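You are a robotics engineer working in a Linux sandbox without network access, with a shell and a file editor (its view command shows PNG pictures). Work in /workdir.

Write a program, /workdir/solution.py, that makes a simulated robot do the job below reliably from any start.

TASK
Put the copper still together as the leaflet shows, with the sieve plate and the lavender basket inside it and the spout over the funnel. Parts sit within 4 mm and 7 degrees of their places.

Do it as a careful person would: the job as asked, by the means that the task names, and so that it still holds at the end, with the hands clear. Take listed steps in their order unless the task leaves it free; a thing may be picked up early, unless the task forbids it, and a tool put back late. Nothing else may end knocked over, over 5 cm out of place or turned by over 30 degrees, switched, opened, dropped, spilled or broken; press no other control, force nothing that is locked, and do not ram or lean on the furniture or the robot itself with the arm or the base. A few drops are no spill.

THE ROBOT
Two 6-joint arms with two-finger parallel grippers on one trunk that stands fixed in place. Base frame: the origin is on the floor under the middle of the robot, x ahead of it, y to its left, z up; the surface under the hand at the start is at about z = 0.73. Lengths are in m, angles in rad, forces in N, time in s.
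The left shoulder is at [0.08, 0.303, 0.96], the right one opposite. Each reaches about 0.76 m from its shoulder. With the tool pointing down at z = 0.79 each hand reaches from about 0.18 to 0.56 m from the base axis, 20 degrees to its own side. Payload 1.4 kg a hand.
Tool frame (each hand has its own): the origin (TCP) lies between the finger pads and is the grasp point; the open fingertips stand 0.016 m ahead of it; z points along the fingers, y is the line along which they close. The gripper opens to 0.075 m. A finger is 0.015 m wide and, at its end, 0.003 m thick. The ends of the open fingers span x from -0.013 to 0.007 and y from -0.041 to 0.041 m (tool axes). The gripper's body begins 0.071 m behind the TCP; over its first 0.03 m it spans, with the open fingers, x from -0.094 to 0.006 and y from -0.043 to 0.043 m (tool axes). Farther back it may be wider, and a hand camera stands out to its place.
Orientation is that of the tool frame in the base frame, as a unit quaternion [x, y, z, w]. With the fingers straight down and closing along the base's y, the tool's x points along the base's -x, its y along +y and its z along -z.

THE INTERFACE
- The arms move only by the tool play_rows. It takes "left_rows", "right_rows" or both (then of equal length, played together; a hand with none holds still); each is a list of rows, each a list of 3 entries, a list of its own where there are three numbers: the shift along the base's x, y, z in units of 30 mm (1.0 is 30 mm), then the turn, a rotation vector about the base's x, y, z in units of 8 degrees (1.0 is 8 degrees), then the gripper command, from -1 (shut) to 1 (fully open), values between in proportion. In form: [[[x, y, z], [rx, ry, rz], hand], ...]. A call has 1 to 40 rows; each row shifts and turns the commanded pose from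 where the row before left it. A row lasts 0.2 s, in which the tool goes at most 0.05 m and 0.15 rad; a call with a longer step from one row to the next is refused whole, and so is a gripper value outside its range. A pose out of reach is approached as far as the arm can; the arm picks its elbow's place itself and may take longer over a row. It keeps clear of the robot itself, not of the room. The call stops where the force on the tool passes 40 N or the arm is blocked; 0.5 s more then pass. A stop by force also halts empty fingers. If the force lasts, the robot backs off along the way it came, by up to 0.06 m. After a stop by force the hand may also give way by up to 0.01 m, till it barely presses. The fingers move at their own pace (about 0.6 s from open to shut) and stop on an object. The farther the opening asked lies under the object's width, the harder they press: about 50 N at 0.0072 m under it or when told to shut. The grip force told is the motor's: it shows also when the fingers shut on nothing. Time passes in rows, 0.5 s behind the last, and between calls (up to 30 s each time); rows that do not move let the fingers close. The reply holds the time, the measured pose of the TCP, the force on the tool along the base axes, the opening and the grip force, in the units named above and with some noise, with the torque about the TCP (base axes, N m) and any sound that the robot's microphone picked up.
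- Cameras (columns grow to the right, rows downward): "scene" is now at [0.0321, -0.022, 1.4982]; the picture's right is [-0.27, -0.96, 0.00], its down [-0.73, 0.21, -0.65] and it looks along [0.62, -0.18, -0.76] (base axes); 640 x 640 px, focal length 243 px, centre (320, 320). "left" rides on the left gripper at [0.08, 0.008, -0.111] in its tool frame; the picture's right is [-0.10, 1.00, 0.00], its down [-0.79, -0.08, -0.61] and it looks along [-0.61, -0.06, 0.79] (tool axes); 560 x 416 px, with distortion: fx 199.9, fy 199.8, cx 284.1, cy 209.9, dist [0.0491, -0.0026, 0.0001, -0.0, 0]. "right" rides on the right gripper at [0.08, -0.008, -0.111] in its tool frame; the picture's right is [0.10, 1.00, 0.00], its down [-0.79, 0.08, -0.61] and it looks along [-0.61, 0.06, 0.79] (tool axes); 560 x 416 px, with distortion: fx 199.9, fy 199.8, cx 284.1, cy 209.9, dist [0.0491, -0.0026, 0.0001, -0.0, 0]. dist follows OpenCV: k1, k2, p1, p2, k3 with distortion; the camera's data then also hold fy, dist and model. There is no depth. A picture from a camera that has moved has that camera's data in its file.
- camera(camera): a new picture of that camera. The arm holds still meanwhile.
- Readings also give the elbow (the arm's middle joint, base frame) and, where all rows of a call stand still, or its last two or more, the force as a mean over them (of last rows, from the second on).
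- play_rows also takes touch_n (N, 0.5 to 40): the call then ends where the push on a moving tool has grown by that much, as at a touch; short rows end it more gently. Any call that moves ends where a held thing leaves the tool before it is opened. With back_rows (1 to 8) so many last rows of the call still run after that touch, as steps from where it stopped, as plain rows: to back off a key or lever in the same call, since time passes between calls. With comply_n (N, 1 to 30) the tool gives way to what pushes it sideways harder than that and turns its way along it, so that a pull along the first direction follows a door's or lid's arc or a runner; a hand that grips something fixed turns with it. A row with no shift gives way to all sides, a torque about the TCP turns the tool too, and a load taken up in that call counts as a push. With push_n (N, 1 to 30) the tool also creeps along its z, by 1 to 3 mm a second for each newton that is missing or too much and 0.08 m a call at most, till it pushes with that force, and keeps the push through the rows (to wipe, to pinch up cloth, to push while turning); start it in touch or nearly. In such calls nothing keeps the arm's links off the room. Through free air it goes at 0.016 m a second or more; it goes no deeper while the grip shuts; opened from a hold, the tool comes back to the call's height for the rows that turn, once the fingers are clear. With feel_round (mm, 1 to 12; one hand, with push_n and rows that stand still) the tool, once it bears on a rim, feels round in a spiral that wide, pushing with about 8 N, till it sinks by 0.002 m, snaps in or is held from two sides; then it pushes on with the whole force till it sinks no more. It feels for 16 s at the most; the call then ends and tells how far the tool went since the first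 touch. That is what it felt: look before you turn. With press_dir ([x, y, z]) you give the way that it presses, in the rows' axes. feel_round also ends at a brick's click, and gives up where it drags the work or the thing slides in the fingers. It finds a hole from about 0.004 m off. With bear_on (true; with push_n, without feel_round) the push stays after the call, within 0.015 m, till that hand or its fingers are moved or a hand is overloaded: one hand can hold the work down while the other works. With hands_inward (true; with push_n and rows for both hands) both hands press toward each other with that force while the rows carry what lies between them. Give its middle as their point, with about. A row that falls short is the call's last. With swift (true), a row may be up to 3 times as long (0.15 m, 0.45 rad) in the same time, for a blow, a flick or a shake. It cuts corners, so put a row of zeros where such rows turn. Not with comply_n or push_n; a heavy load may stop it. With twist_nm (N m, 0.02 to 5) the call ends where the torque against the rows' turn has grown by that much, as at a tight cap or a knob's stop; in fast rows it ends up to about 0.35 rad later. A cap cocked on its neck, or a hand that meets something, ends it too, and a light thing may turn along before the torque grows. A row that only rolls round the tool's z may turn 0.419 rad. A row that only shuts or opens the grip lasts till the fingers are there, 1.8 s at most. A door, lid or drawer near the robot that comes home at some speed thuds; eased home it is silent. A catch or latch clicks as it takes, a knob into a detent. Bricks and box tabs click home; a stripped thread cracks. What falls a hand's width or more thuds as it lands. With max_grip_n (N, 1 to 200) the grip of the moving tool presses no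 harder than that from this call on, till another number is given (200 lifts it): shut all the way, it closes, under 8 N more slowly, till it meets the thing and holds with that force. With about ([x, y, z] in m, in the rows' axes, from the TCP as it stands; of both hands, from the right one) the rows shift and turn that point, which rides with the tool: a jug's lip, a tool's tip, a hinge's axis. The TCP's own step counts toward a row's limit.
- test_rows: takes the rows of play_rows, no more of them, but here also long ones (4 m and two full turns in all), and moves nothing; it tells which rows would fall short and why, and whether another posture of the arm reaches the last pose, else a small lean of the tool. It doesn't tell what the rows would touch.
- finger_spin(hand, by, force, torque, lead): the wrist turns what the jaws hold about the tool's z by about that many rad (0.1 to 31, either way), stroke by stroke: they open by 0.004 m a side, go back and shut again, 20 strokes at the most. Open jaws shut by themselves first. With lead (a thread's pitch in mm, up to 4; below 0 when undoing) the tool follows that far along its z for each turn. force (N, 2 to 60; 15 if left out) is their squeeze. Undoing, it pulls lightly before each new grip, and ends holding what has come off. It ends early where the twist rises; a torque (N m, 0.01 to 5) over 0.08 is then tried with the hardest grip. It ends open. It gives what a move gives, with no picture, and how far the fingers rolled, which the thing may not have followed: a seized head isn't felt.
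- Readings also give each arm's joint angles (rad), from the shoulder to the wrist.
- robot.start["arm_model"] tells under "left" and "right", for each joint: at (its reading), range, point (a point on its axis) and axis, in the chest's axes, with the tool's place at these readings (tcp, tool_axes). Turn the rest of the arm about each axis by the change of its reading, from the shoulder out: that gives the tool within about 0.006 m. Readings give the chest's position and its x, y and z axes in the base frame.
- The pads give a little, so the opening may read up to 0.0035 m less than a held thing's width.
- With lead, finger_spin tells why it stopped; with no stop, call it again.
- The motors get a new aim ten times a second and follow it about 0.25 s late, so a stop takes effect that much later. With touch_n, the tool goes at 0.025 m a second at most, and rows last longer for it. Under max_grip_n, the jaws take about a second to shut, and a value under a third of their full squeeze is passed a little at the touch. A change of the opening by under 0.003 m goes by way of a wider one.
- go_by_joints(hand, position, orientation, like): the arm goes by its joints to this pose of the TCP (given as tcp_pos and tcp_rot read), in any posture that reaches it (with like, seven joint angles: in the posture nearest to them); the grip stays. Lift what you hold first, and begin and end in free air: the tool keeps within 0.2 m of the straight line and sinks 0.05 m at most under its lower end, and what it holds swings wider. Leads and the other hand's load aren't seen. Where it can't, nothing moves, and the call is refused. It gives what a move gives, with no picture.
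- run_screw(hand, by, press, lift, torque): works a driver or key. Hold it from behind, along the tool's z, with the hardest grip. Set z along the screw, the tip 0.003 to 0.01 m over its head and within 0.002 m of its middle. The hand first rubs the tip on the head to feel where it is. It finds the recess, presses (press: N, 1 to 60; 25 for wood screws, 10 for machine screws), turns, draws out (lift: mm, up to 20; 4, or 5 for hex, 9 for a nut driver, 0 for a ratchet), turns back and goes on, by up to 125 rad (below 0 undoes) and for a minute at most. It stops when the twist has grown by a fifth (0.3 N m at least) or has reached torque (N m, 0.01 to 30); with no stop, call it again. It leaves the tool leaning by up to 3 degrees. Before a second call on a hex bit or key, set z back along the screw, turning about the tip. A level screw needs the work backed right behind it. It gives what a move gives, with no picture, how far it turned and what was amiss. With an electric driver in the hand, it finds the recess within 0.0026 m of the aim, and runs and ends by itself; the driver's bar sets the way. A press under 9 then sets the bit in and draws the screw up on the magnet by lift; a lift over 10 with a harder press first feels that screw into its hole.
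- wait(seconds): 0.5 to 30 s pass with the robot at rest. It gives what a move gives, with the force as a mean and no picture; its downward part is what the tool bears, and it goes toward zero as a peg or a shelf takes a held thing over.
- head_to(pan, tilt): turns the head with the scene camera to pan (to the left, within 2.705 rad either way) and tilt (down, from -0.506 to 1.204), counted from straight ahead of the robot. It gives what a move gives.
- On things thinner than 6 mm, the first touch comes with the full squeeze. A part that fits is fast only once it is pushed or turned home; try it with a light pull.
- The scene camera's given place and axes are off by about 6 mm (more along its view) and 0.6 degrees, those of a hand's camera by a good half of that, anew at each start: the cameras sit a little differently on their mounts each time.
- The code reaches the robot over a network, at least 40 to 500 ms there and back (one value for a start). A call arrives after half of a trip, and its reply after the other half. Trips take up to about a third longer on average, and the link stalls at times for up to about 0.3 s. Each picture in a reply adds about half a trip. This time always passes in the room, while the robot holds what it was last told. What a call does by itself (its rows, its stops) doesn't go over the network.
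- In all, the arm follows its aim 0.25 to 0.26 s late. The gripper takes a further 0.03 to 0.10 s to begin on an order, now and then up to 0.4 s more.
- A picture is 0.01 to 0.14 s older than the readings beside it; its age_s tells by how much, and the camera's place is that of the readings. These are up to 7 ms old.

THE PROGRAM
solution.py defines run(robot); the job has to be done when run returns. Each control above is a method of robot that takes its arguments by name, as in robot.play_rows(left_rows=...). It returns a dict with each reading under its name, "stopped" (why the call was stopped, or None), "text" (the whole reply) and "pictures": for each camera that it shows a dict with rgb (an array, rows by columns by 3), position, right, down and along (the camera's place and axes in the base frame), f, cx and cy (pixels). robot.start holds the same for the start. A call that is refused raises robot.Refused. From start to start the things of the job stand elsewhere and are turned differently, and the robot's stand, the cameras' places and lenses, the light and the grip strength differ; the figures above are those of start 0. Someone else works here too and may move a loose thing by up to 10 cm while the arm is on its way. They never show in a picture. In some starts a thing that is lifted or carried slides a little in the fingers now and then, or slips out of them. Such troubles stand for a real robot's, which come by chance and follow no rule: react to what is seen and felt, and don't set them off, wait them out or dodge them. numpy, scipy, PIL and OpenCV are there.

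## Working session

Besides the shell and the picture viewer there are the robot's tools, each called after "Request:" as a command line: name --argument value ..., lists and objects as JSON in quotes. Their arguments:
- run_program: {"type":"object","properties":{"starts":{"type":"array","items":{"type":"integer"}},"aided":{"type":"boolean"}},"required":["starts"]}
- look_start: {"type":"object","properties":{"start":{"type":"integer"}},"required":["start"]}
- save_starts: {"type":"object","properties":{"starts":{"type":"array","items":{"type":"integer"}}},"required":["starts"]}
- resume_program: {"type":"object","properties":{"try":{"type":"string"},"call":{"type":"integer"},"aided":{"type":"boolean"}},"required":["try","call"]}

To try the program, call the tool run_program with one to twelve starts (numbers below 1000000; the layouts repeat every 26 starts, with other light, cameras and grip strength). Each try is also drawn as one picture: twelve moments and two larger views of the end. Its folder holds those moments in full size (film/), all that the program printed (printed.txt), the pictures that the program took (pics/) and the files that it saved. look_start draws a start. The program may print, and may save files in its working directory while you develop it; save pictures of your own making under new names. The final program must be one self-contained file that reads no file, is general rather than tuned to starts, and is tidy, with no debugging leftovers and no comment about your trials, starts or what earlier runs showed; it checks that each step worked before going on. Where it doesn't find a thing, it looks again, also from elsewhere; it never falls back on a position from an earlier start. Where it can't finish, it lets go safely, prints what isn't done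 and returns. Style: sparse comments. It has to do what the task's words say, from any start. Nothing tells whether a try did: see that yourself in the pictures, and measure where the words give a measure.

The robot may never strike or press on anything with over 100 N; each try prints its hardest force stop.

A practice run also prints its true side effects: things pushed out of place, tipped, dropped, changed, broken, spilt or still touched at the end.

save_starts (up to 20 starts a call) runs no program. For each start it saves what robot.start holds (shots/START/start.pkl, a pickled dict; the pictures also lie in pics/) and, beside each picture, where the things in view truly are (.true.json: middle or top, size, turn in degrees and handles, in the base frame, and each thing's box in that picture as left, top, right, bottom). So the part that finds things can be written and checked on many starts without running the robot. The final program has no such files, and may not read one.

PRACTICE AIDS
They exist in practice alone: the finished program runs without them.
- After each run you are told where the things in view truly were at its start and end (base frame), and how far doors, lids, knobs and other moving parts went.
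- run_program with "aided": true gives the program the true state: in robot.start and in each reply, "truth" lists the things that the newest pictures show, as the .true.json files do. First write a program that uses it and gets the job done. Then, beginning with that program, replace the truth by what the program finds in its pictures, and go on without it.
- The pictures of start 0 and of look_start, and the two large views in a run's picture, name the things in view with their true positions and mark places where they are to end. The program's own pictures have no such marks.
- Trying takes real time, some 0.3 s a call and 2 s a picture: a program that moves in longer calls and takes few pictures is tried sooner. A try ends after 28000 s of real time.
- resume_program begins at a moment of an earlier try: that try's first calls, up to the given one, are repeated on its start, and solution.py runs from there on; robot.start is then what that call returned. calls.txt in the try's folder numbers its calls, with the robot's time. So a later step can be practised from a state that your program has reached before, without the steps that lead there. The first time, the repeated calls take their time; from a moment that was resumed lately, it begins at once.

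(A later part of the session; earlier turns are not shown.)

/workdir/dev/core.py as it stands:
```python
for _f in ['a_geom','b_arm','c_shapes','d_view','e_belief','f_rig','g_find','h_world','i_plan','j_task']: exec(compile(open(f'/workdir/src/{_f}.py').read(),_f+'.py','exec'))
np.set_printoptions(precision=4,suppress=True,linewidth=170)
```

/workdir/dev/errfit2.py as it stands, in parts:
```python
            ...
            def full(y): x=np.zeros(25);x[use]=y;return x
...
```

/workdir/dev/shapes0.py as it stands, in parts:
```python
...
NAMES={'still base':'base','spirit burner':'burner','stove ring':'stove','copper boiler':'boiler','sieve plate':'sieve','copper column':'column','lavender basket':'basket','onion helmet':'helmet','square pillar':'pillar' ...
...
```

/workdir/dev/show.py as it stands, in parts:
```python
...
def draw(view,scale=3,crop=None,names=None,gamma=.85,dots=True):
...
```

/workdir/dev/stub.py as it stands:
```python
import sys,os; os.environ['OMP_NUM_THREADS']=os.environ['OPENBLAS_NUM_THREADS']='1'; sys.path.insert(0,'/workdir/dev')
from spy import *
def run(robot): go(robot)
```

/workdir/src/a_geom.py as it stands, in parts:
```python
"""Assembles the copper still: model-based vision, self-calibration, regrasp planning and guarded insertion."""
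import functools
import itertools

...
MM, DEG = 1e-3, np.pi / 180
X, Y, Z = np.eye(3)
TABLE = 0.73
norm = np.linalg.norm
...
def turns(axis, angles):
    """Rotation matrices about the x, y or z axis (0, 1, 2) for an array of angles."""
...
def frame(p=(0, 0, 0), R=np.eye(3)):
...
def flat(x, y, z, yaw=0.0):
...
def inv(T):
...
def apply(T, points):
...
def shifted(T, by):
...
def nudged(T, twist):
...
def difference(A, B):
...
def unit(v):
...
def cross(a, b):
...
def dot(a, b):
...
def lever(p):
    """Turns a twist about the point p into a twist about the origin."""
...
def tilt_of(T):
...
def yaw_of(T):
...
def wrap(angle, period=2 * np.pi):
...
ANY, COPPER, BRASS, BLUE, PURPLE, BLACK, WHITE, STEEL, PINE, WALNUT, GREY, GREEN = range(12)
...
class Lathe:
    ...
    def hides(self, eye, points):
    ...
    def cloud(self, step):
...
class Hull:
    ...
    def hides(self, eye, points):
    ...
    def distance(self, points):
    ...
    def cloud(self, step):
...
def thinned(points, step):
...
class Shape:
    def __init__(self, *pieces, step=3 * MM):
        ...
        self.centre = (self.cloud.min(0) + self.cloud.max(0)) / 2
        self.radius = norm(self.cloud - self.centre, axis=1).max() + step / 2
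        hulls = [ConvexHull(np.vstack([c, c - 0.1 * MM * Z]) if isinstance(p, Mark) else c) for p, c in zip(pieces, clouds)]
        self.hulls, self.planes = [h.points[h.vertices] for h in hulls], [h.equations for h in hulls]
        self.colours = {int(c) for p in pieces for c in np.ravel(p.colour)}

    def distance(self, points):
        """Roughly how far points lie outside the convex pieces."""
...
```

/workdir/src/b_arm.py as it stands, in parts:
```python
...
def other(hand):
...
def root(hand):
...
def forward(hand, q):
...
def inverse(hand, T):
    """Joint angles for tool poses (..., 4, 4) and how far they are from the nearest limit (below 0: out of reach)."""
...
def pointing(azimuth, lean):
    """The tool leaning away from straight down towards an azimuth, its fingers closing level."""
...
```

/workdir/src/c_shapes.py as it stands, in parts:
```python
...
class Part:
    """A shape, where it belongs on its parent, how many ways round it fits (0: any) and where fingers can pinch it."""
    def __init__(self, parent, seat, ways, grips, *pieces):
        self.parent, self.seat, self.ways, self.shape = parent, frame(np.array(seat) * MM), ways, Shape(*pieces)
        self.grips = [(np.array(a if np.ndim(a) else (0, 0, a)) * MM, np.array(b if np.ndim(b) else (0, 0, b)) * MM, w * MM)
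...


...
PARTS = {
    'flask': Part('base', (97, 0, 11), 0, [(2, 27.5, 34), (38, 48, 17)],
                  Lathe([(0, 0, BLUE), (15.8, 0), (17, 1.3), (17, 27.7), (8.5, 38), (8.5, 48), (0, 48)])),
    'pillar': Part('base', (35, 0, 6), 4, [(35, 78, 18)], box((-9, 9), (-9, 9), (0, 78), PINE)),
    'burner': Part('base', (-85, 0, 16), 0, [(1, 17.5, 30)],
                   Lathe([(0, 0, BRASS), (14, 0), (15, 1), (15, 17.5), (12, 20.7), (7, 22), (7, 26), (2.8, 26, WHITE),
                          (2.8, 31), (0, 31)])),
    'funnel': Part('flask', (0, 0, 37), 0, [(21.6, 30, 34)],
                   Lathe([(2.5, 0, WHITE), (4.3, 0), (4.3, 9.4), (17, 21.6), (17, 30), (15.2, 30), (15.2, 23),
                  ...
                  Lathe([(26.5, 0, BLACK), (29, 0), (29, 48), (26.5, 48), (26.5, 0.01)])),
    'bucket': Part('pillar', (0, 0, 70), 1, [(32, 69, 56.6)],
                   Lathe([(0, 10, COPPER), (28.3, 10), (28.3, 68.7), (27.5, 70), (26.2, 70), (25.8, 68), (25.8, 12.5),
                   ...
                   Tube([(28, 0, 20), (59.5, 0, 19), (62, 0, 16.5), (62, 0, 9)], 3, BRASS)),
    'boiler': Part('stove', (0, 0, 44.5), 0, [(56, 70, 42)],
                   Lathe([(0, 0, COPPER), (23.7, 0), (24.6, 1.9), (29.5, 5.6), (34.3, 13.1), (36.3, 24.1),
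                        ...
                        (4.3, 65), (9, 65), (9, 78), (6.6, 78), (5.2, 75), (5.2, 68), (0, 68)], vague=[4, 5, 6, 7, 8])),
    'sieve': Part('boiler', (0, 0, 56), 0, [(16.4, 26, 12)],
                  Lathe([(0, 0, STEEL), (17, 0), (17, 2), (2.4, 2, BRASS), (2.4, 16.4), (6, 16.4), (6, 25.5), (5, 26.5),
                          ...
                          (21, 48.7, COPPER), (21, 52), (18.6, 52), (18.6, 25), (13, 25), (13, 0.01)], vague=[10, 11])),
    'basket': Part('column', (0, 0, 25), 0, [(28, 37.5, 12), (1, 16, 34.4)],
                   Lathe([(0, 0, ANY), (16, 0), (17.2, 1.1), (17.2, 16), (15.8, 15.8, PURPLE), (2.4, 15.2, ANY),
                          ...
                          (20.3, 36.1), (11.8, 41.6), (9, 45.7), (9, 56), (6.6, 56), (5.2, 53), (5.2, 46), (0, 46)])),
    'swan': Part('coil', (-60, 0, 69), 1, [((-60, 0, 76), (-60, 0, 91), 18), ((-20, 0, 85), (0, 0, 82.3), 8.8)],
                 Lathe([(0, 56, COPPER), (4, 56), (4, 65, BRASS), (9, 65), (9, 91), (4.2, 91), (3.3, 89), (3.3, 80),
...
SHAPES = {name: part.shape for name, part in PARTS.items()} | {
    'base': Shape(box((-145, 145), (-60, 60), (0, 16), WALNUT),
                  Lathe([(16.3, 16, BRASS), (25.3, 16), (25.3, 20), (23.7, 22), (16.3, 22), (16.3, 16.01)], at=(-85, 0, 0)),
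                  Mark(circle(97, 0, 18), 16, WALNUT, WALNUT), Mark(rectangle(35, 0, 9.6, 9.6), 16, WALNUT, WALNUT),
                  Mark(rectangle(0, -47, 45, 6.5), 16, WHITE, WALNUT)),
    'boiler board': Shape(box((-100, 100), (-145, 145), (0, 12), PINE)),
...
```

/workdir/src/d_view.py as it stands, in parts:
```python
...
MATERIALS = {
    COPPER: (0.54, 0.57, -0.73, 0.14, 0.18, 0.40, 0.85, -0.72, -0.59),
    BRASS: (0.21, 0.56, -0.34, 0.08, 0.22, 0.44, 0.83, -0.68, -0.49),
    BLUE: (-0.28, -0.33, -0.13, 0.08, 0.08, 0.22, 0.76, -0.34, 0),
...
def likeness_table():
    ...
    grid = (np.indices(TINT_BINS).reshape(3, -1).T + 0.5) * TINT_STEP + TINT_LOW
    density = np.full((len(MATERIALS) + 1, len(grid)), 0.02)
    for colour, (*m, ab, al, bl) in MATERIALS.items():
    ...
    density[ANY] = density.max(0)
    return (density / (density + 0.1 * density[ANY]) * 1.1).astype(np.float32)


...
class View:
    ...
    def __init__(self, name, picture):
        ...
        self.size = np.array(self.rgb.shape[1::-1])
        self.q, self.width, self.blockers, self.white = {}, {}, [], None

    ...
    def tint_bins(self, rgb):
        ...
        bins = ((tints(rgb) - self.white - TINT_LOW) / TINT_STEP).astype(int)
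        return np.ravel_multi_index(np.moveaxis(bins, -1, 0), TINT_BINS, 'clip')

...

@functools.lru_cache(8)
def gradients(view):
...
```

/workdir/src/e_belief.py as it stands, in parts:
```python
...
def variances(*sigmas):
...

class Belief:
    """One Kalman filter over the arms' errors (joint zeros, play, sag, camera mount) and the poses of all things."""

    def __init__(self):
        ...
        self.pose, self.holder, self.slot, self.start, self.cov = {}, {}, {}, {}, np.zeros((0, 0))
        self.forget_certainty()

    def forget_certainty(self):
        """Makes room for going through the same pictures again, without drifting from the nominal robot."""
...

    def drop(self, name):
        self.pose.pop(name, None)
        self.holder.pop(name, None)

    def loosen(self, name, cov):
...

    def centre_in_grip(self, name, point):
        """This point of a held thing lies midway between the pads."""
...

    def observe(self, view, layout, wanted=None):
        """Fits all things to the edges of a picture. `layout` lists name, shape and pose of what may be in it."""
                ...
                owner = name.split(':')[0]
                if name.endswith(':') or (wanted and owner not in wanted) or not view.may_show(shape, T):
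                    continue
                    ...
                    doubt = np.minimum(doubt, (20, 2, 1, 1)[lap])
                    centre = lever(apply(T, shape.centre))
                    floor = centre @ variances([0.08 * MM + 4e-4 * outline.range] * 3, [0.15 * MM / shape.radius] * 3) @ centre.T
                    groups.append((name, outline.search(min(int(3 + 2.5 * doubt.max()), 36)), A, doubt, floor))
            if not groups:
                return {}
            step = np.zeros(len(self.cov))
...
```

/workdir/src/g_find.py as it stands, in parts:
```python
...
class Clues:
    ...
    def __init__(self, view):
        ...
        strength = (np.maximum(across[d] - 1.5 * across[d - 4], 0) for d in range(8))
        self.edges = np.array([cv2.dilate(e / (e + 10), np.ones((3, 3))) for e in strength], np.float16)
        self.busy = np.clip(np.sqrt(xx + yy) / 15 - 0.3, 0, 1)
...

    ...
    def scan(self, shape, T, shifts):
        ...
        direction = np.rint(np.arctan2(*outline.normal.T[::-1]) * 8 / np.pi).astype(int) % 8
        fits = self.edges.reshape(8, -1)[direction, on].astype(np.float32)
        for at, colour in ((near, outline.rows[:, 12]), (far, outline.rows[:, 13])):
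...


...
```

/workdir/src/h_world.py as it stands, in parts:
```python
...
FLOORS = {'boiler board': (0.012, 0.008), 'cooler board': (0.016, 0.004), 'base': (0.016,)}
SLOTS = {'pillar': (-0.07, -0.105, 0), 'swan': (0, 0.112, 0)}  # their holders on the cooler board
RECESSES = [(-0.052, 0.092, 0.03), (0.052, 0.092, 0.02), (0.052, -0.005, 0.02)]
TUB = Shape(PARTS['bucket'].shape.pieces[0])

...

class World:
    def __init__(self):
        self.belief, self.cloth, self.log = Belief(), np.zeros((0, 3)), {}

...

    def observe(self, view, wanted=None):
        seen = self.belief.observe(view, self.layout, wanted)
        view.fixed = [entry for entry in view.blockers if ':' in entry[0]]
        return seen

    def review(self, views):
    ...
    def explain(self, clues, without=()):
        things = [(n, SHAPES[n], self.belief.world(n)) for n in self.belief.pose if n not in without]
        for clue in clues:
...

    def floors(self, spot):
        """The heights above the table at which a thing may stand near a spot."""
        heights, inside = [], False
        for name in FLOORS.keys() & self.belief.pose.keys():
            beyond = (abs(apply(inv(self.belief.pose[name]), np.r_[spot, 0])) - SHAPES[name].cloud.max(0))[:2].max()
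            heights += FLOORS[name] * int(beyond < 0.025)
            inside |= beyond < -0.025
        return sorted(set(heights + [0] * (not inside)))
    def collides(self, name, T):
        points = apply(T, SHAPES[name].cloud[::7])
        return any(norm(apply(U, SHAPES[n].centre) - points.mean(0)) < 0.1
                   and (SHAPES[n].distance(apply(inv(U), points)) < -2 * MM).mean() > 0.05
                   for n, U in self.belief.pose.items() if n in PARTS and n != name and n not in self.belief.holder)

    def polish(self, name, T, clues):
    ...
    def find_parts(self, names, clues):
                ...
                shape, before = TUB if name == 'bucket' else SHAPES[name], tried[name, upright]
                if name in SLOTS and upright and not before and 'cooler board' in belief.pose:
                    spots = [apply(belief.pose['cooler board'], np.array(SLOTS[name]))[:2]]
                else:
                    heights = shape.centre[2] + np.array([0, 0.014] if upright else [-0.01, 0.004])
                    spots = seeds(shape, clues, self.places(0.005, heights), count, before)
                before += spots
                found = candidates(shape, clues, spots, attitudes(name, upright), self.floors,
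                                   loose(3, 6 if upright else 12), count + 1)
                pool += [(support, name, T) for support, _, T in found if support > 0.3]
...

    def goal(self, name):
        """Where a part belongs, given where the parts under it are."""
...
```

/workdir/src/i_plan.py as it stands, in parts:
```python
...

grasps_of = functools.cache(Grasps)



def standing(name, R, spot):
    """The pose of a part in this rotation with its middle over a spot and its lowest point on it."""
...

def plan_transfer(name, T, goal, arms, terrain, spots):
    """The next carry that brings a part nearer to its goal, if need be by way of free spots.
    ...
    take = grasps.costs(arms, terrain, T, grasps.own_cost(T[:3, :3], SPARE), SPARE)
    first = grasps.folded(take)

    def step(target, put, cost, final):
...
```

View /workdir/runs/014_start4/film.png

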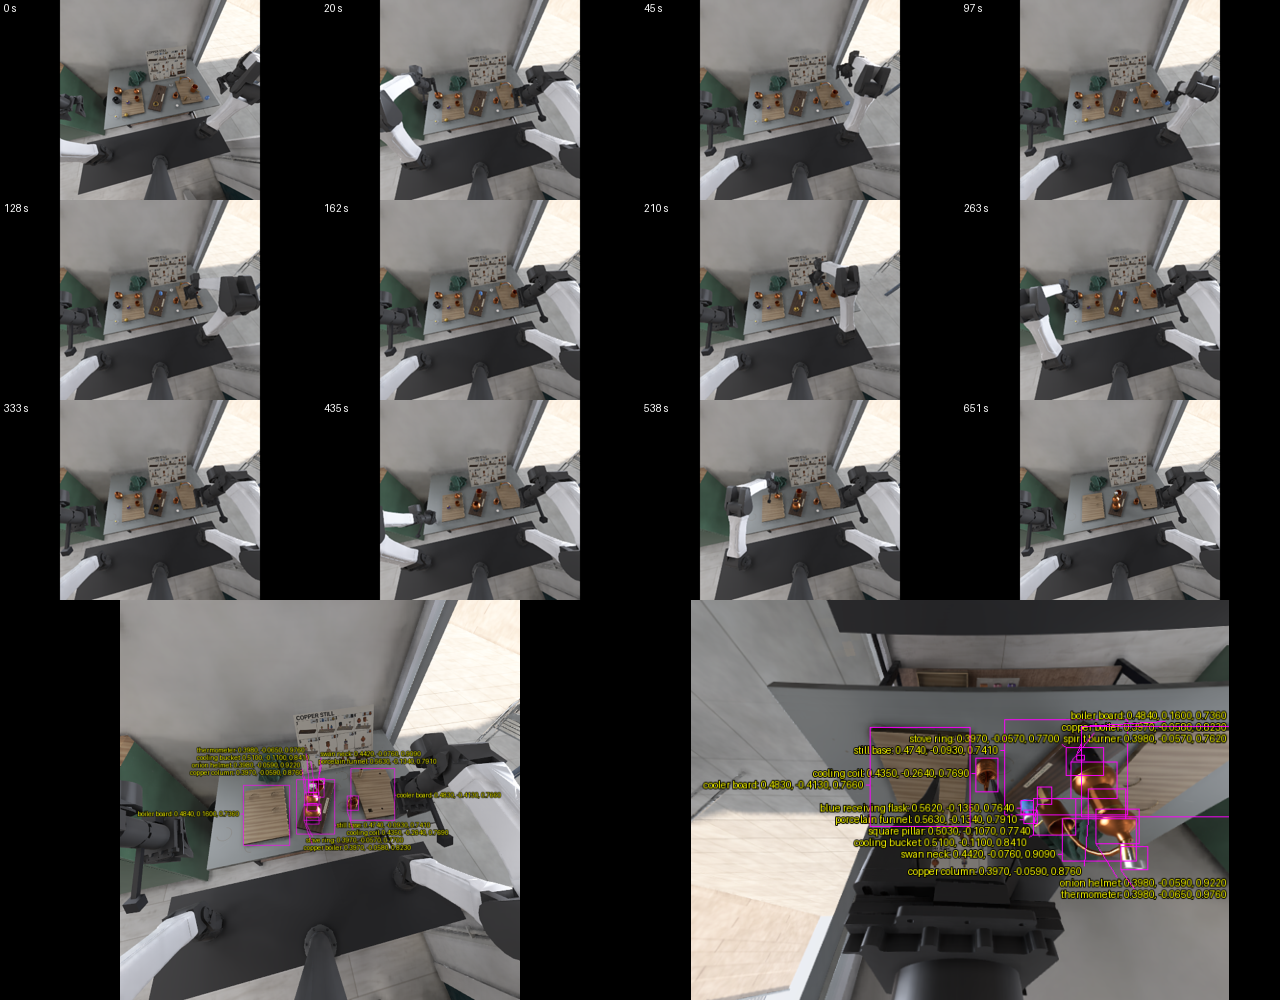

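```bash
cd /workdir; cp -r src dev/src_v1; ls runs/014_start4/pics | sed -n '30,36p'; python - <<'E'
import re
def sub(f,a,b,n=1):
    s=open(f).read();assert s.count(a)>=1,(f,a);open(f,'w').write(s.replace(a,b) if n==0 else s.replace(a,b,n))
f='src/a_geom.py'
sub(f,'import functools\n','import collections\nimport functools\n')
sub(f,"        self.radius = norm(self.cloud - self.centre, axis=1).max() + step / 2\n","        self.radius = norm(self.cloud - self.centre, axis=1).max() + step / 2\n        self.girth = np.median(np.ptp(self.cloud, axis=0))\n")
f='src/c_shapes.py'
sub(f,"self.parent, self.seat, self.ways, self.shape = parent, frame(np.array(seat) * MM), ways, Shape(*pieces)","self.parent, self.seat, self.ways, self.shape = parent, np.array(seat) * MM, ways, Shape(*pieces)")
for a,b in [("(97, 0, 11)","(97, 0, 10)"),("(35, 0, 6)","(35, 0, 4)"),("'flask', (0, 0, 37)","'flask', (0, 0, 36)"),("(0, 0, 70), 1","(0, 0, 68), 1"),("(0, 0, 44.5)","(0, 0, 42)"),("'boiler', (0, 0, 56)","'boiler', (0, 0, 53.5)"),("'column', (0, 0, 25)","'column', (0, 0, 24)"),("Part('coil', (-60, 0, 69)","Part('helmet', (60, 0, -9)")]: sub(f,a,b)
f='src/d_view.py'
sub(f,"    density = np.full((len(MATERIALS) + 1, len(grid)), 0.02)","    density = np.full((len(MATERIALS) + 1, len(grid)), 0.02, np.float32)")
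sub(f,"    return (density / (density + 0.1 * density[ANY]) * 1.1).astype(np.float32)","    return density / (density + 0.1 * density[ANY]) * 1.1")
sub(f,"return np.ravel_multi_index(np.moveaxis(bins, -1, 0), TINT_BINS, 'clip')","return np.ravel_multi_index(np.moveaxis(bins, -1, 0), TINT_BINS, 'clip').astype(np.int32)")
sub(f,"@functools.lru_cache(8)","@functools.lru_cache(6)")
sub(f,"self.q, self.width, self.blockers, self.white = {}, {}, [], None","self.q, self.width, self.seen, self.fixed, self.blockers, self.white = {}, {}, {}, [], [], None")
f='src/g_find.py'
sub(f,"np.array([cv2.dilate(e / (e + 10), np.ones((3, 3))) for e in strength], np.float16)","np.array([cv2.dilate((255 * e / (e + 10)).astype(np.uint8), np.ones((3, 3))) for e in strength])")
sub(f,"self.edges.reshape(8, -1)[direction, on].astype(np.float32)","self.edges.reshape(8, -1)[direction, on] / np.float32(255)")
f='src/e_belief.py'
sub(f,"""                    centre = lever(apply(T, shape.centre))
                    floor = centre @ variances([0.08 * MM + 4e-4 * outline.range] * 3, [0.15 * MM / shape.radius] * 3) @ centre.T
                    groups.append((name, outline.search(min(int(3 + 2.5 * doubt.max()), 36)), A, doubt, floor))
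""","""                    outline.search(min(int(3 + 2.5 * doubt.max()), 36))
                    groups.append((name, outline, A, doubt, model_error(shape, T, view)))
""")
sub(f,"class Belief:",'''def model_error(shape, T, view):
    """How wrong a fit may be however many edges it has. Apparent size tells little about distance."""
    centre = apply(T, shape.centre)
    sight = centre - view.pose[:3, 3]
    cov = variances([0.08 * MM + 4e-4 * norm(sight)] * 3, [0.15 * MM / shape.radius] * 3)
    cov[:3, :3] += np.outer(sight, sight) * (0.7 * MM / shape.girth) ** 2
    return lever(centre) @ cov @ lever(centre).T


class Belief:''')
sub(f,"        self.forget_certainty()\n\n    def forget","        self.last_seen = {}\n        self.forget_certainty()\n\n    def forget")
sub(f,"""    def drop(self, name):
        self.pose.pop(name, None)
""","""    def drop(self, name):
        self.last_seen[name] = self.world(name)
        del self.pose[name]
""")
sub(f,"    def centre_in_grip(",'''    def expect(self, name, T, noise, parent=None):
        """A thing should be at this pose, which is as uncertain as its parent's."""
        now, A = self.world(name), self.jacobian(name) - (self.jacobian(parent) if parent else 0)
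        self.measure(lever(-now[:3, 3]) @ A, difference(T, now), noise)

    def centre_in_grip(''')
sub(f,"def observe(self, view, layout, wanted=None):","def observe(self, view, layout):")
sub(f,"if name.endswith(':') or (wanted and owner not in wanted) or not view.may_show(shape, T):","if name.endswith(':') or not view.may_show(shape, T):")
f='src/h_world.py'
sub(f,"""    def observe(self, view, wanted=None):
        seen = self.belief.observe(view, self.layout, wanted)
        view.fixed = [entry for entry in view.blockers if ':' in entry[0]]
        return seen
""","""    def observe(self, view):
        view.seen = self.belief.observe(view, self.layout)
        view.fixed = [entry for entry in view.blockers if ':' in entry[0] or entry[0] in self.belief.holder]
""")
sub(f,"things = [(n, SHAPES[n], self.belief.world(n)) for n in self.belief.pose if n not in without]","things = [(n, SHAPES[n], T) for n, T in self.belief.pose.items() if n not in (*without, *self.belief.holder)]")
sub(f,"SLOTS = {'pillar': (-0.07, -0.105, 0), 'swan': (0, 0.112, 0)}","SLOTS = {'pillar': (-0.07, -0.105, 0.004), 'swan': (0, 0.112, 0.007)}")
sub(f,'''    def floors(self, spot):
        """The heights above the table at which a thing may stand near a spot."""
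        heights, inside = [], False
''','''    def homes(self, name):
        """The holder and the seat in which a part may be."""
        pose = self.belief.pose
        slot = [apply(pose['cooler board'], np.array(SLOTS[name]))] if name in SLOTS and 'cooler board' in pose else []
        return slot + ([self.goal(name)[:3, 3]] if self.ready_for(name) else [])

    def floors(self, name, spot):
        """The heights above the table at which a part may stand near a spot."""
        heights, inside = [home[2] - TABLE for home in self.homes(name) if norm(home[:2] - spot) < 0.03], False
''')
sub(f,"""        for name in FLOORS.keys() & self.belief.pose.keys():
            beyond = (abs(apply(inv(self.belief.pose[name]), np.r_[spot, 0])) - SHAPES[name].cloud.max(0))[:2].max()
            heights += FLOORS[name] * int(beyond < 0.025)
""","""        for board in FLOORS.keys() & self.belief.pose.keys():
            beyond = (abs(apply(inv(self.belief.pose[board]), np.r_[spot, 0])) - SHAPES[board].cloud.max(0))[:2].max()
            heights += FLOORS[board] * int(beyond < 0.025)
""")
sub(f,"""                if name in SLOTS and upright and not before and 'cooler board' in belief.pose:
                    spots = [apply(belief.pose['cooler board'], np.array(SLOTS[name]))[:2]]
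                else:
                    heights = shape.centre[2] + np.array([0, 0.014] if upright else [-0.01, 0.004])
                    spots = seeds(shape, clues, self.places(0.005, heights), count, before)
                before += spots
                found = candidates(shape, clues, spots, attitudes(name, upright), self.floors,
""","""                spots = [] if before else [home[:2] for home in self.homes(name)]
                if not (spots and upright and name in SLOTS):
                    heights = shape.centre[2] + np.array([0, 0.014] if upright else [-0.01, 0.004])
                    spots += seeds(shape, clues, self.places(0.005, heights), count, before)
                before += spots
                found = candidates(shape, clues, spots, attitudes(name, upright), functools.partial(self.floors, name),
""")
sub(f,"""        points = apply(T, SHAPES[name].cloud[::7])
        return any(norm(apply(U, SHAPES[n].centre) - points.mean(0)) < 0.1
                   and (SHAPES[n].distance(apply(inv(U), points)) < -2 * MM).mean() > 0.05
                   for n, U in self.belief.pose.items() if n in PARTS and n != name and n not in self.belief.holder)
""","""        if self.ready_for(name) and norm(self.goal(name)[:3, 3] - T[:3, 3]) < 0.02:
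            return False
        points = apply(T, SHAPES[name].cloud[::7])
        return any(norm(apply(U, SHAPES[n].centre) - points.mean(0)) < 0.1
                   and (SHAPES[n].distance(apply(inv(U), points)) < -2 * MM).mean() > 0.05
                   for n, U in self.resting_parts().items() if n != name)
""")
s=open(f).read();s=s[:s.index("    def goal(self, name):")]+'''    def resting_parts(self):
        return {name: T for name, T in self.belief.pose.items() if name in PARTS and name not in self.belief.holder}

    def ready_for(self, name):
        return 'base' in self.belief.pose and all(self.in_place(n) for n in bearers(name) if n != 'base')

    def goal(self, name):
        """Where a part belongs on the parts under it. Their play is used to get back towards the drawing."""
        pose, part = self.belief.pose, PARTS[name]
        yaw, parent = yaw_of(pose['base']), pose[part.parent]
        if name == 'swan':
            inlet, outlet = apply(parent, 0.056 * Z), apply(pose['coil'], 0.078 * Z)
            return flat(*(inlet + outlet)[:2] / 2, parent[2, 3] + part.seat[2], np.arctan2(*(outlet - inlet)[1::-1]))
        seat = apply(parent, part.seat)
        if name == 'bucket':
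            yaw += wrap(yaw_of(parent) - yaw, np.pi / 2) / 2
        if name in ('boiler', 'column', 'helmet', 'funnel'):
            back = (apply(pose['base'], drawn(name)) - seat) * (1, 1, 0)
            seat += unit(back) * min(norm(back) / 2, 0.5 * MM)
        return flat(*seat, yaw)

    def misfit(self, name):
        """How far the worst point of a part is from where it belongs."""
        T, corners = self.belief.world(name), np.vstack(SHAPES[name].hulls)
        return norm(apply(T, corners) - apply(spun(name, self.goal(name), T), corners), axis=1).max()

    def in_place(self, name):
        return name in self.resting_parts() and self.ready_for(name) and self.misfit(name) < LEEWAY.get(name, 5 * MM)

    def settle(self, name):
        """A part that is seen to stand about straight stands exactly so, on its seat or on a known floor."""
        T = self.belief.pose[name]
        if self.in_place(name):
            self.belief.expect(name, spun(name, self.goal(name), T), resting(2, 99, 0.4, 0.7), PARTS[name].parent)
        elif tilt_of(T) < 3 * DEG:
            holders = [home[2] for home in self.homes(name) if norm(home - T[:3, 3]) < 0.008]
            z = min(holders or TABLE + np.array(self.floors(name, T[:2, 3])), key=lambda z: abs(z - T[2, 3]))
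            if holders or abs(z - T[2, 3]) < 2.5 * MM:
                self.belief.expect(name, flat(*T[:2, 3], z, yaw_of(T)), resting(99, 99, 0.3, 0.3))

    def blocker(self, name):
        """The highest of the later parts that stand over this part or over its seat."""
        parts, order = self.resting_parts(), list(PARTS)
        own = [apply(T, SHAPES[name].cloud[::5]) for T in (self.belief.world(name), self.goal(name))]
        zone = Terrain(np.vstack(own) * (1, 1, -1), floor=-9)
        clouds = {n: apply(T, SHAPES[n].cloud[::5]) for n, T in parts.items() if order.index(n) > order.index(name)}
        over = [n for n, cloud in clouds.items() if (cloud[:, 2] > -zone.layers[1, zone.cells(cloud)]).any()]
        return max(over, key=lambda n: clouds[n][:, 2].max(), default=None)
'''
s=s.replace('''class World:
''','''def spun(name, target, like):
    """The target pose, turned as the part's symmetry allows to come nearest to another pose."""
    ways, spin = PARTS[name].ways, yaw_of(inv(target) @ like)
    return target @ flat(0, 0, 0, spin - (wrap(spin, 2 * np.pi / ways) if ways else 0))


def bearers(name):
    return [PARTS[name].parent] + ['coil'] * (name == 'swan')


def drawn(name):
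    """A part's place on the base by the drawing."""
    return drawn(PARTS[name].parent) + PARTS[name].seat if name in PARTS else np.zeros(3)


class World:
''').replace("TUB = Shape","LEEWAY = {'bucket': 8 * MM, 'swan': 6 * MM, 'coil': 6 * MM}\nTUB = Shape")
open(f,'w').write(s)
f='src/i_plan.py'
sub(f,"def plan_transfer(name, T, goal, arms, terrain, spots):","def plan_transfer(name, T, goal, arms, terrain, spots, whim=0):")
sub(f,"    first = grasps.folded(take)\n","    take += whim * np.random.default_rng(whim).random(take.shape[:2])[..., None]\n    first = grasps.folded(take)\n")
sub(f,"grasps_of = functools.cache(Grasps)\n\n\n\n","grasps_of = functools.lru_cache(3)(Grasps)\n\n\n")
E
cat > src/j_task.py <<'E'


# ---------------------------------------------------------------- the job

SQUEEZE = 16
HIGH = TABLE + 0.095  # above every loose part, wherever it may have got to
PATIENCE = 10


class Setback(Exception):
    """A step did not work out; the state of things must be looked at anew."""


def slide_spread(tool, down, turn, astray=0.3):
    """How a held thing may have moved between the pads, as a twist in the tool's frame."""
    cov, gravity = variances(np.array([astray, 0.2, astray]) * MM, np.array([0.5, turn, 0.5]) * DEG), tool[2, :3] * (1, 0, 1)
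    cov[:3, :3] += np.outer(gravity, gravity) * (down * MM) ** 2
    return cov


class Builder:
    def __init__(self, robot):
        self.world = World()
        self.belief = self.world.belief
        self.rig = Rig(robot, self.belief)
        self.parked, self.doubted, self.tries = set(), set(), collections.Counter()
        self.origin, self.clearness = None, 0.0

    # Moving

    def held(self, hand):
        return next((name for name, holder in self.belief.holder.items() if holder == hand), None)

    def load(self, hand):
        name = self.held(hand)
        return apply(self.belief.pose[name], thinned(SHAPES[name].cloud, 7 * MM)) if name else NOTHING

    def span(self, hand):
        return self.rig.width(hand) if self.held(hand) else self.rig.opening[hand]

    def guard(self, hand, stopped):
        name = self.held(hand)
        if name and self.rig.width(hand) < 3 * MM:
            self.belief.drop(name)
            raise Setback(f'the {name} slipped out of the fingers')
        if stopped:
            raise Setback(f'the {hand} arm: {stopped}')

    def travel(self, hand, q, floor=TABLE):
        self.park(other(hand))
        belief, arm = self.belief, self.world.arm(hand)
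        route = arm.route(self.world.terrain(floor=floor), belief.joints(hand), q, self.span(hand), self.load(hand))
        if route is None and floor > TABLE:
            return self.travel(hand, q)
        if route is None:
            raise Setback(f'no clear way for the {hand} arm')
        self.parked.discard(hand)
        self.guard(hand, self.rig.follow(hand, [belief.reading_for(hand, q) for q in route]))

    def park(self, hand):
        if hand not in self.parked:
            self.travel(hand, PARK[hand], HIGH)
            self.parked.add(hand)

    def glide(self, hand, T, pace=0.012, **options):
        """A short straight move of the real tool to a pose."""
        start = self.rig.pose(hand)
        twist = difference(forward(hand, self.belief.reading_for(hand, self.world.arm(hand).joints(T)[0])), start)
        shares = np.linspace(0, 1, int(max(norm(twist[:3]) / pace, norm(twist[3:]) / 0.06) + 2.8))[1:]
        self.guard(hand, self.rig.play(hand, [nudged(start, twist * s * (2 - s)) for s in shares], **options))

    def hover(self, hand, T):
        return self.world.arm(hand).hover(self.world.terrain(), T, self.span(hand), self.load(hand))

    def rise(self, hand):
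        self.glide(hand, self.hover(hand, self.belief.tool(hand)))

    def align(self, hand, T, points, tolerance, slack):
        """Works against the joints' friction until these points of the tool are over where they would be at T.

        The tool keeps sinking meanwhile, since a change of direction would cost millimetres.
        """
        for lap in range(6):
            miss = apply(self.belief.tool(hand), points) - apply(T, points)
            height = miss[:, 2].mean()
            if norm(miss[:, :2], axis=1).max() < tolerance and -1.5 * MM < height < slack:
                return lap
            self.glide(hand, shifted(T, Z * (min(0.7 * height, 0.8 * slack) if height > 0 else height * (height > -1.5 * MM))))
        return 6

    def press(self, hand, T, mouth):
        """Lowers the tool in short steps until it no longer follows. Returns its height over T and the push."""
        owed = 0
        for _ in range(16):
            gap = self.belief.tool(hand)[2, 3] - T[2, 3]
            if gap < -6 * MM or owed > (3.5 if gap < 2.5 * MM else 7) * MM:
                break
            step = min(gap - 6 * MM, 0.02) if 0.01 < gap < mouth - 4 * MM and owed < 3 * MM else 4 * MM
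            self.glide(hand, shifted(T, (gap - step) * Z), 0.006)
            owed = max(owed + step - gap + self.belief.tool(hand)[2, 3] - T[2, 3], 0)
        return gap, owed

    # Looking

    def look(self, camera):
        view = self.rig.photo(camera)
        self.world.observe(view)
        for name, (support, edges) in view.seen.items():
            if name in ('base', *self.world.resting_parts()) and edges > 30:
                if support < 0.26:
                    self.doubted.add(name)
        return view

    def survey(self):
        world, belief, rig = self.world, self.belief, self.rig
        for hand in HANDS:
            rig.follow(hand, [PARK[hand]])
            self.parked.add(hand)
        rig.take(rig.robot.head_to(pan=-0.2, tilt=1.0))
        views = [rig.photo('scene')]
        views[0].fixed = views[0].blockers = world.robot_layout(views[0])
        clues = [Clues(views[0])]
        for name in ('table', 'base', 'leaflet'):
            world.place_fixture(name, clues)
        world.find_boards(clues)
        world.find_cloth(clues)
        front, left = belief.pose['table'][:2, 3] + (-0.35, 0.53)
        columns = {'left': (left - 0.14, max(left - 0.4, 0)), 'right': (min(left - 0.66, -0.1), max(left - 0.92, -0.6))}
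        for hand in HANDS:
            for y, order in zip(columns[hand], (1, -1)):
                for ahead, lean in ((0.1, 0), (0.17, 20), (0.27, 30))[::order]:
                    x = max(front + ahead, 0.25 + ahead / 4)
                    azimuth = np.arctan2(y - root(hand)[1], x - root(hand)[0]) / 2
                    q, margin = inverse(hand, frame((x, y, 0.92), pointing(azimuth, lean * DEG)))
                    if margin > 0.03:
                        rig.follow(hand, [q], 0.04)
                        views.append(rig.photo(hand))
            rig.follow(hand, [PARK[hand]], 0.04)
        views.append(rig.photo('scene'))
        world.review(views)
        world.review(views)
        clues = [Clues(view) for view in views]
        world.find_boards(clues)
        world.review(views)
        world.find_cloth(clues)
        world.find_parts(list(PARTS), clues)
        world.review(views)
        for name in world.resting_parts():
            world.settle(name)

    def vantage(self, hand, point, near, earlier):
        """Joint angles for a clear picture of a point from well above the loose parts, unlike the earlier ones."""
        arm, terrain = self.world.arm(hand), self.world.terrain(floor=HIGH)
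        azimuth, lean, back = np.mgrid[0:360:15, -20:61:20, 70:200:30].reshape(3, -1)
        tools = frame(point, pointing(azimuth * DEG, lean * DEG)) @ frame(np.outer(back * MM, -Z))
        q, margin = arm.joints(tools)
        sight = unit((tools @ MOUNT[hand])[:, :3, 3] - point)
        cost = norm((q - near) * EFFORT, axis=1) + back / 100 \
            + sum(4 * np.maximum(sight @ unit(view.pose[:3, 3] - point), 0) ** 4 for view in earlier)
        good = np.flatnonzero(margin > 0.1)
        good = good[arm.room(terrain, q[good], self.span(hand), self.load(hand)) > 0.012]
        others = [(SHAPES[name], inv(T)) for name, T in self.world.resting_parts().items()
                  if norm(apply(T, SHAPES[name].centre) - point) > 0.02]
        for k in good[np.argsort(cost[good])[:40]]:
            spots, eye = point + 0.015 * sight[k] + 0.012 * spins(4)[:, 0], (tools[k] @ MOUNT[hand])[:3, 3]
            cost[k] += 5 * max((shape.hides(apply(T, eye), apply(T, spots)).mean() for shape, T in others), default=0)
        good = good[np.argsort(cost[good])[:40]] if len(good) else good
        return q[good[0]] if len(good) else None

    def view_of(self, point, earlier, hand=None, near=None):
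        """One more picture of a point, by the given hand or the nearer one."""
        hand = hand or next(iter(HANDS.keys() - self.parked), 'left' if point[1] > 0 else 'right')
        for hand in (hand, other(hand)):
            q = self.vantage(hand, point, self.belief.joints(hand) if near is None else near, earlier)
            if q is not None:
                self.travel(hand, q, HIGH)
                return self.look(hand)
        for hand in HANDS:
            self.park(hand)
        return self.look('scene')

    def inspect(self, name, views=(), needed=2, hand=None, near=None):
        """Confirms from different sides where a resting thing is, or else looks for it."""
        belief, views = self.belief, list(views)
        point = apply(belief.pose[name], SHAPES[name].centre * (1, 1, 1.4))
        while len(views) < 3:
            views.append(self.view_of(point, views, hand, near))
            self.note('inspect', name, views[-1])
            support, edges = np.array([view.seen.get(name, (0, 0)) for view in views]).T
            if len(views) >= needed and support @ edges >= (0.5 if len(views) < 3 else SURE) * edges.sum():
                break
            near = None
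        else:
            belief.drop(name)
            self.find([name], views)
        self.doubted.discard(name)
        if name in self.world.resting_parts():
            self.world.settle(name)

    def find(self, names, views):
        clues = [Clues(view) for view in views]
        if 'base' in names:
            self.world.place_fixture('base', clues)
        self.world.find_parts([name for name in names if name in PARTS], clues)
        self.note('found %s' % {n: self.world.log.get(n) for n in names if n in self.belief.pose}, names[0])
        return all(name in self.belief.pose for name in names)

    def search(self, names):
        """Looks for lost things: where they were last, then all over the table, each time from other places."""
        belief, lap = self.belief, max(self.tries[name] for name in names)
        rng, views = np.random.default_rng(lap), []
        for name in names[:2]:
            if name in belief.last_seen:
                point, around = np.r_[belief.last_seen.pop(name)[:2, 3], TABLE + 0.03], []
                for _ in range(3):
                    around.append(self.view_of(point, around))
                    self.note('search', name, around[-1])
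                views += around
        if views and self.find(names, views):
            return
        for ahead, aside in itertools.product((-0.2, 0), (0.36, 0.12, -0.12, -0.36)):
            point = np.r_[belief.pose['table'][:2, 3] + (ahead, aside * (1 if ahead else -1)) + rng.normal(size=2) * 0.03, TABLE + 0.04]
            point[0] = np.clip(point[0], 0.28, 0.62)
            views.append(self.view_of(point, views[-1:], 'left' if point[1] > 0 else 'right'))
        for hand in HANDS:
            self.park(hand)
        views.append(self.look('scene'))
        if not self.find([name for name in names if name not in belief.pose], views):
            raise Setback('not found: ' + ', '.join(name for name in names if name not in belief.pose))

    # Handling

    def slide(self, name, *spread):
        A = lever(-self.belief.pose[name][:3, 3])
        self.belief.loosen(name, A @ slide_spread(self.belief.tool(self.belief.holder[name]), *spread) @ A.T)

    def look_at_load(self, name, *spread):
        """Fits the held part anew, and searches for it between the pads if its edges are not where they were."""
        belief, hand, shape = self.belief, self.belief.holder[name], SHAPES[name]
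        self.slide(name, *spread)
        view = self.look(hand)
        support, edges = view.seen.get(name, (0, 0))
        if edges > 30 and support < max(self.clearness - 0.1, 0.5):
            view.blockers = [entry for entry in view.blockers if entry[0] != name]
            tool, options = belief.tool(hand), []
            for down, turn in itertools.product((0, 4, 8, 13, 19), (0, -7, 7, -15, 15, -25, 25, -38, 38)):
                T = tool @ frame(-down * MM * unit(tool[2, :3] * (1, 0, 1)), turns(1, turn * DEG)) @ belief.pose[name]
                A = lever(tool[:3, 3] - apply(T, shape.centre)) @ both(tool)
                options.append(fit(shape, T, A @ slide_spread(tool, 3, 5, 0.7) @ A.T, [view]))
            T, better, _ = max(options, key=lambda option: option[1])
            self.note('slide? %.2f -> %.2f %s' % (support, better, np.round(difference(T, belief.world(name)) * ([1e3] * 3 + [1 / DEG] * 3), 1)), name)
            if better > support + 0.02:
                belief.pose[name] = inv(tool) @ T
                self.slide(name, 2, 3, 1)
                view = self.look(hand)
                support = view.seen.get(name, (0, 0))[0]
        self.clearness = support
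        return view

    def pick(self, name, hand, grasp, row):
        belief, rig, grasps = self.belief, self.rig, grasps_of(name)
        width = grasps.width[row]
        self.travel(hand, self.world.arm(hand).joints(self.hover(hand, belief.pose[name] @ grasp))[0])
        for height in (0.01, 0):
            view = self.look(hand)
            self.note('hover' if height else 'at grasp', name, view, difference(belief.tool(hand), belief.pose[name] @ grasp))
            support, edges = view.seen.get(name, (0, 0))
            if edges > 30 and support < 0.36:
                self.doubted.add(name)
                raise Setback(f'the {name} is not where it was')
            if height:
                self.glide(hand, shifted(belief.pose[name] @ grasp, height * Z))
            self.align(hand, belief.pose[name] @ grasp, 0 * Z[None], 1.5 * MM, 1.5 * MM)
        self.doubted.discard(name)
        self.origin, self.clearness = belief.pose[name], support
        rig.set_opening(hand, 0, still=6, max_grip_n=SQUEEZE)
        self.note('shut %.1f of %.1f' % (rig.width(hand) * 1e3, width * 1e3), name, None, difference(belief.tool(hand), belief.pose[name] @ grasp))
        if abs(rig.width(hand) - width + MM) > 3.5 * MM:
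            rig.set_opening(hand, min(width + SPARE, OPEN), still=4)
            self.doubted.add(name)
            raise Setback(f'the {name} was not properly in the fingers')
        belief.hand_over(name, hand)
        self.slide(name, 0.3, 1.5, 0.4)
        ends = list(grasps.axis[row])
        for point in ends + [ends[0] + 0.03 * np.rint(cross(Z, grasp[:3, 1]))] * (PARTS[name].ways == 4):
            belief.centre_in_grip(name, point)
        self.rise(hand)
        self.note('lifted', name, self.look_at_load(name, 1.2, 2))

    def best_release(self, name, targets):
        """The one of these poses, or of their likes by symmetry, at which the held part is best let go of."""
        belief, hand = self.belief, self.belief.holder[name]
        arm, terrain = self.world.arm(hand), self.world.terrain()
        poses = (np.array(targets)[:, None] @ frame(R=spins(PARTS[name].ways or 48))).reshape(-1, 4, 4)
        tools = poses @ inv(belief.pose[name])
        rise = terrain.lift(apply(poses[0], SHAPES[name].cloud), 3) + 0.02
        q, margin = arm.joints(np.array([tools, shifted(tools, rise * Z)]))
        margin = margin.min(0)
        cost = 3 * np.exp(-margin.clip(0) / 0.15) + 0.15 * dot(q[0, :, 4:], q[0, :, 4:]) - 2 * -tools[:, 2, 2] + 6 * tools[:, 2, 1] ** 2
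        good = np.flatnonzero((margin > 0.03) & (tools[:, 2, 2] < 0.2))
        good = good[np.argsort(cost[good])[:400]]
        cost = cost[good] + tightness(arm.room(terrain, q[0, good], min(self.span(hand) + LET_GO, OPEN)) + 0.7 * MM)
        return poses[good[cost.argmin()]] if np.isfinite(cost).any() else None

    def put(self, name, target, final):
        """Lowers the held part into its seat, or on to a free spot, and lets go once it is felt and seen to be down."""
        world, belief, hand = self.world, self.belief, self.belief.holder[name]
        planned, mouth = target @ inv(belief.pose[name]), world.terrain().lift(apply(target, SHAPES[name].cloud), 3)
        tips = np.array([[-0.06, 0, 0.056], [0.06, 0, 0]] if name == 'swan' else [[0, 0, 0]])

        def aim(height=0.0):
            pose = spun(name, world.goal(name) if final else target, planned @ belief.pose[name])
            return shifted(pose @ inv(belief.pose[name]), height * Z)

        def look(tag, *spread):
            view = self.look_at_load(name, *spread)
            self.note(tag, name, view, difference(belief.tool(hand), aim()))
            if final and self.doubted & set(bearers(name)):
                raise Setback(f'the seat of the {name} has moved')

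        self.travel(hand, world.arm(hand).joints(self.hover(hand, aim()))[0])
        look('over', 0.6, 1)
        if norm(difference(aim(), planned) * (1, 1, 1, 0.06, 0.06, 0.06)) > 0.012:
            raise Setback(f'the {name} has slid in the fingers')
        for lap in range(4):
            self.glide(hand, aim(mouth + 0.009))
            for height in (4 * MM, 2.5 * MM) if final else (4 * MM,):
                look('near', 0.2, 0.4, 0.1)
                n = self.align(hand, aim(mouth + height), apply(belief.pose[name], tips), (0.5 if final else 2) * MM, 3 * MM)
                self.note('aligned %d' % n, name, None, difference(belief.tool(hand), aim(mouth)))
            gap, owed = self.press(hand, aim(), mouth)
            self.note('pressed gap %.1f of %.1f owed %.1f' % (gap * 1e3, mouth * 1e3, owed * 1e3), name)
            if not final:
                break
            for bearer in bearers(name):
                belief.loosen(bearer, resting(0.5, 0.3) if bearer == 'base' else resting(0.6, 1, 0.2, 0.6))
            self.slide(name, 1, 2, 0.3 if gap < 3 * MM else 1.2)
            if gap > 3 * MM and abs(gap - mouth) < 5 * MM:
                belief.expect(name, shifted(belief.world(name), (mouth - gap) * Z), resting(99, 99, 1, 99), PARTS[name].parent)
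            look('down', 0, 0, 0)
            if gap < 3 * MM and world.misfit(name) < LEEWAY.get(name, 5 * MM):
                break
        else:
            self.rise(hand)
            return False
        self.rig.opening[hand] = min(self.rig.width(hand) + LET_GO + MM, OPEN)
        self.rig.play(hand, [shifted(self.rig.pose(hand), 0.6 * owed * Z)], still=4)
        belief.hand_over(name, None)
        T = belief.pose[name]
        if not final and tilt_of(T) < 30 * DEG:
            belief.put(name, straightened(SHAPES[name], T), resting(3, 3, 3, 1))
            belief.pose[name][2, 3] = apply(T, SHAPES[name].cloud)[:, 2].min()
        belief.loosen(name, loose(1.5, 3))
        self.rise(hand)
        view = self.look(hand)
        self.note('left', name, view)
        self.inspect(name, [view], hand=hand)
        self.note('misfit %.1f' % (world.misfit(name) * 1e3) if final and name in belief.pose else 'aside', name)
        return True

    def put_aside(self, name, planned=()):
        world, belief = self.world, self.belief
        terrain, present = world.terrain(), belief.world(name)

        def anywhere(rotations):
            return [standing(name, R @ release, spot) for spot in world.free_spots(name, terrain) for R in spins(12) for release in rotations]

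        choices = (lambda: planned,
                   lambda: [self.origin] * int(self.origin[2, 3] < TABLE + 0.04 and not world.collides(name, self.origin)),
                   lambda: anywhere([way[0] for group in relay_attitudes(name, self.origin) for way in group]),
                   lambda: anywhere([present[:3, :3]]))
        for choice in choices:
            targets = choice()
            target = self.best_release(name, targets) if targets else None
            if target is not None:
                return self.put(name, target, False)
        raise Setback(f'nowhere to put the {name}')

    def carry(self, name, wanted):
        """Brings a part to its seat or a step nearer to it; if it is not wanted there, out of the way."""
        world, belief, planned = self.world, self.belief, []
        if name not in belief.holder:
            terrain, before = world.terrain([name]), belief.pose[name]
            plan = plan_transfer(name, before, world.goal(name) if wanted else None, [world.arm(hand) for hand in HANDS],
                                 terrain, functools.cache(lambda: world.free_spots(name, terrain)), max(self.tries[name] - 3, 0))
            if plan is None:
                self.doubted.add(name)
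                raise Setback(f'no way to take the {name}')
            cost, hand, grasp, row, target, final = plan
            self.note('plan %s c%.1f lean %.0f %.0f %s' % (hand, cost, 180 - tilt_of(before @ grasp) / DEG, 180 - tilt_of(target @ grasp) / DEG, final or 'relay t%.0f' % (tilt_of(target) / DEG)), name)
            self.rig.opening[hand] = min(grasps_of(name).width[row] + SPARE, OPEN)
            upright = tilt_of(before) < 3 * DEG
            belief.loosen(name, resting(1.5, 3) if upright else loose(2, 4))
            self.inspect(name, needed=1 if upright else 2, hand=hand, near=world.arm(hand).joints(self.hover(hand, before @ grasp))[0])
            if name not in belief.pose:
                return
            belief.pose[name] = spun(name, belief.pose[name], before)
            if norm(difference(belief.pose[name] @ grasp, before @ grasp) * (1, 1, 1, 0.05, 0.05, 0.05)) > 0.008:
                return
            self.pick(name, hand, grasp, row)
            planned = [] if final else [target]
        target = self.best_release(name, [world.goal(name)]) if wanted and not planned else None
        if target is None or not self.put(name, target, True):
            self.put_aside(name, planned)

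    def recover(self):
        for hand in HANDS.keys() - self.parked:
            arm = self.world.arm(hand)
            if not self.held(hand) and self.rig.opening[hand] == 0:
                self.rig.set_opening(hand, 0.03)
            if arm.room(self.world.terrain(), self.belief.joints(hand), self.span(hand), self.load(hand)) < 0.01:
                self.rise(hand)

    def note(self, *args):
        pass

    def advance(self):
        """Does the next thing that is due."""
        world, belief = self.world, self.belief
        self.doubted &= belief.pose.keys() - belief.holder.keys()
        lost = [name for name in ('base', *PARTS) if name not in belief.pose]
        if self.doubted:
            name = min(self.doubted, key=['base', *PARTS].index)
            self.tries['doubt ' + name] += 1
            belief.loosen(name, resting(2, 1) if name == 'base' else loose(1.5, 3))
            self.inspect(name)
        elif lost:
            self.tries.update(lost)
            self.search(lost)
        else:
            due = self.left_to_do()[0]
            name = next(iter(belief.holder), None) or world.blocker(due) or due
            self.tries[name] += 1
            self.carry(name, name == due and not world.blocker(due))

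    def left_to_do(self):
        return [name for name in PARTS if not self.world.in_place(name)]

    def build(self):
        self.survey()
        self.recovering = False
        while (self.left_to_do() or self.doubted) and max(self.tries.values(), default=0) < PATIENCE:
            try:
                if self.recovering:
                    self.recovering = False
                    self.tries['recover'] += 0.3
                    self.recover()
                self.advance()
            except Setback as setback:
                self.note('SETBACK %s' % setback, 'base')
                self.recovering = True
        for hand in HANDS:
            self.park(hand)
        print('not done:', self.left_to_do(), dict(self.tries))
E
cat > dev/spy.py <<'E'
from core import *
import pickle,time,traceback,resource
from shapes0 import NAMES,truth_pose
from show import draw
class Spy:
    def __init__(s,r): s.r=r;s.start=r.start;s.truth={};s.fresh={};s.log=open('log.pkl','wb');s.absorb(r.start);s.n=0
    def absorb(s,r):
        if r.get('truth'):
            s.fresh={NAMES.get(t['name'],t['name']):t for t in r['truth']};s.truth.update(s.fresh)
    def __getattr__(s,n):
        def f(**k):
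            r=getattr(s.r,n)(**k);s.n+=1
            if n=='camera': s.absorb(r);s.last=r
            pickle.dump((n,k,{a:b for a,b in r.items() if a not in('pictures','truth')}),s.log);s.log.flush()
            return r
        return f
class Dev(Builder):
    def __init__(s,robot):
        s.spy=Spy(robot);s.out=open('notes.txt','w');s.rec=open('rec.pkl','wb');s.t0=time.time();super().__init__(s.spy)
    def say(s,*a): print(*a,file=s.out,flush=True)
    def note(s,tag,name,view=None,err=None):
        B=s.belief;h=B.holder.get(name) or (view.name if view is not None and view.name in HANDS else None)
        o='%3d %-8s %-9s'%(s.spy.n,name,tag)
        if err is not None: o+=' e%s'%' '.join('%.1f'%x for x in err[:3]*1e3)+' r%.1f'%(norm(err[3:])/DEG)
        if h: o+=' F%s w%.0f'%(' '.join('%.0f'%x for x in s.rig.reading[h+'_contact_force']),s.rig.width(h)*1e3)
        if view is not None:
            par=PARTS[name].parent if name in PARTS else 'base';F=s.spy.fresh
            o+=' | '+' '.join('%s %.2f/%d'%(n[:4],*view.seen[n]) for n in (name,par) if n in view.seen)
            low=['%s %.2f/%d'%(n,*v) for n,v in view.seen.items() if v[0]<.33 and v[1]>30 and n in PARTS and n!=name]
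            if name in F and name in B.pose:
                mid=lambda n:np.array([{'bucket':.0185,'swan':-.0005}.get(n,0),0,F[n]['size'][2]/2])
                ref=par if par in F and par in B.pose and norm(np.array(F[name]['centre'])-F[par]['centre'])<.15 else None
                if ref:
                    tru=np.array(F[name]['centre'])-F[par]['centre'];bel=apply(B.world(name),mid(name))-apply(B.world(par),mid(par))
                    o+=' | true %s t%d b-t %s t%.1f'%(' '.join('%.0f'%x for x in tru*1e3),F[name]['tilt'],' '.join('%.1f'%x for x in (bel-tru)*1e3),tilt_of(B.world(name))/DEG)
                else: o+=' | abs t%d b-t %s t%.1f'%(F[name]['tilt'],' '.join('%.1f'%x for x in (apply(B.world(name),mid(name))-F[name]['centre'])*1e3),tilt_of(B.world(name))/DEG)
            if low: o+=' LOW '+', '.join(low)
            cv2.imwrite('v%03d_%s_%s.jpg'%(s.spy.n,name,tag.split()[0]),draw(view,2)[::-1,::-1] if view.name in HANDS else draw(view,2))
            pickle.dump(dict(n=s.spy.n,tag=tag,name=name,pic={k:v for k,v in s.spy.last['pictures'][view.name].items() if k!='rgb'},cam=view.name,pose=view.pose,width=view.width,q=view.q,white=view.white,things={n:B.world(n) for n in B.pose},holder=dict(B.holder),tools={h:B.tool(h) for h in HANDS},truth=dict(s.spy.fresh),seen=view.seen),s.rec);s.rec.flush()
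        s.say(o)
    def finish(s):
        print('calls',s.spy.n,'real %.0f cpu %.0f mem %d'%(time.time()-s.t0,time.process_time(),resource.getrusage(0).ru_maxrss/1e3))
def go(robot,cls=Dev):
    d=cls(robot)
    try: d.build()
    except Exception: print(traceback.format_exc()[-700:])
    d.finish()
E
cp dev/stub.py solution.py; cd dev; python -c "
from spy import *
print(resource.getrusage(0).ru_maxrss/1e3)"; free -m
```

```text
034_right.png
037_right.json
037_right.png
039_scene.json
039_scene.png
042_right.json
042_right.png
164.236
               total        used        free      shared  buff/cache   available
Mem:            3984         382        3546          13         278        3601
Swap:              0           0           0
```

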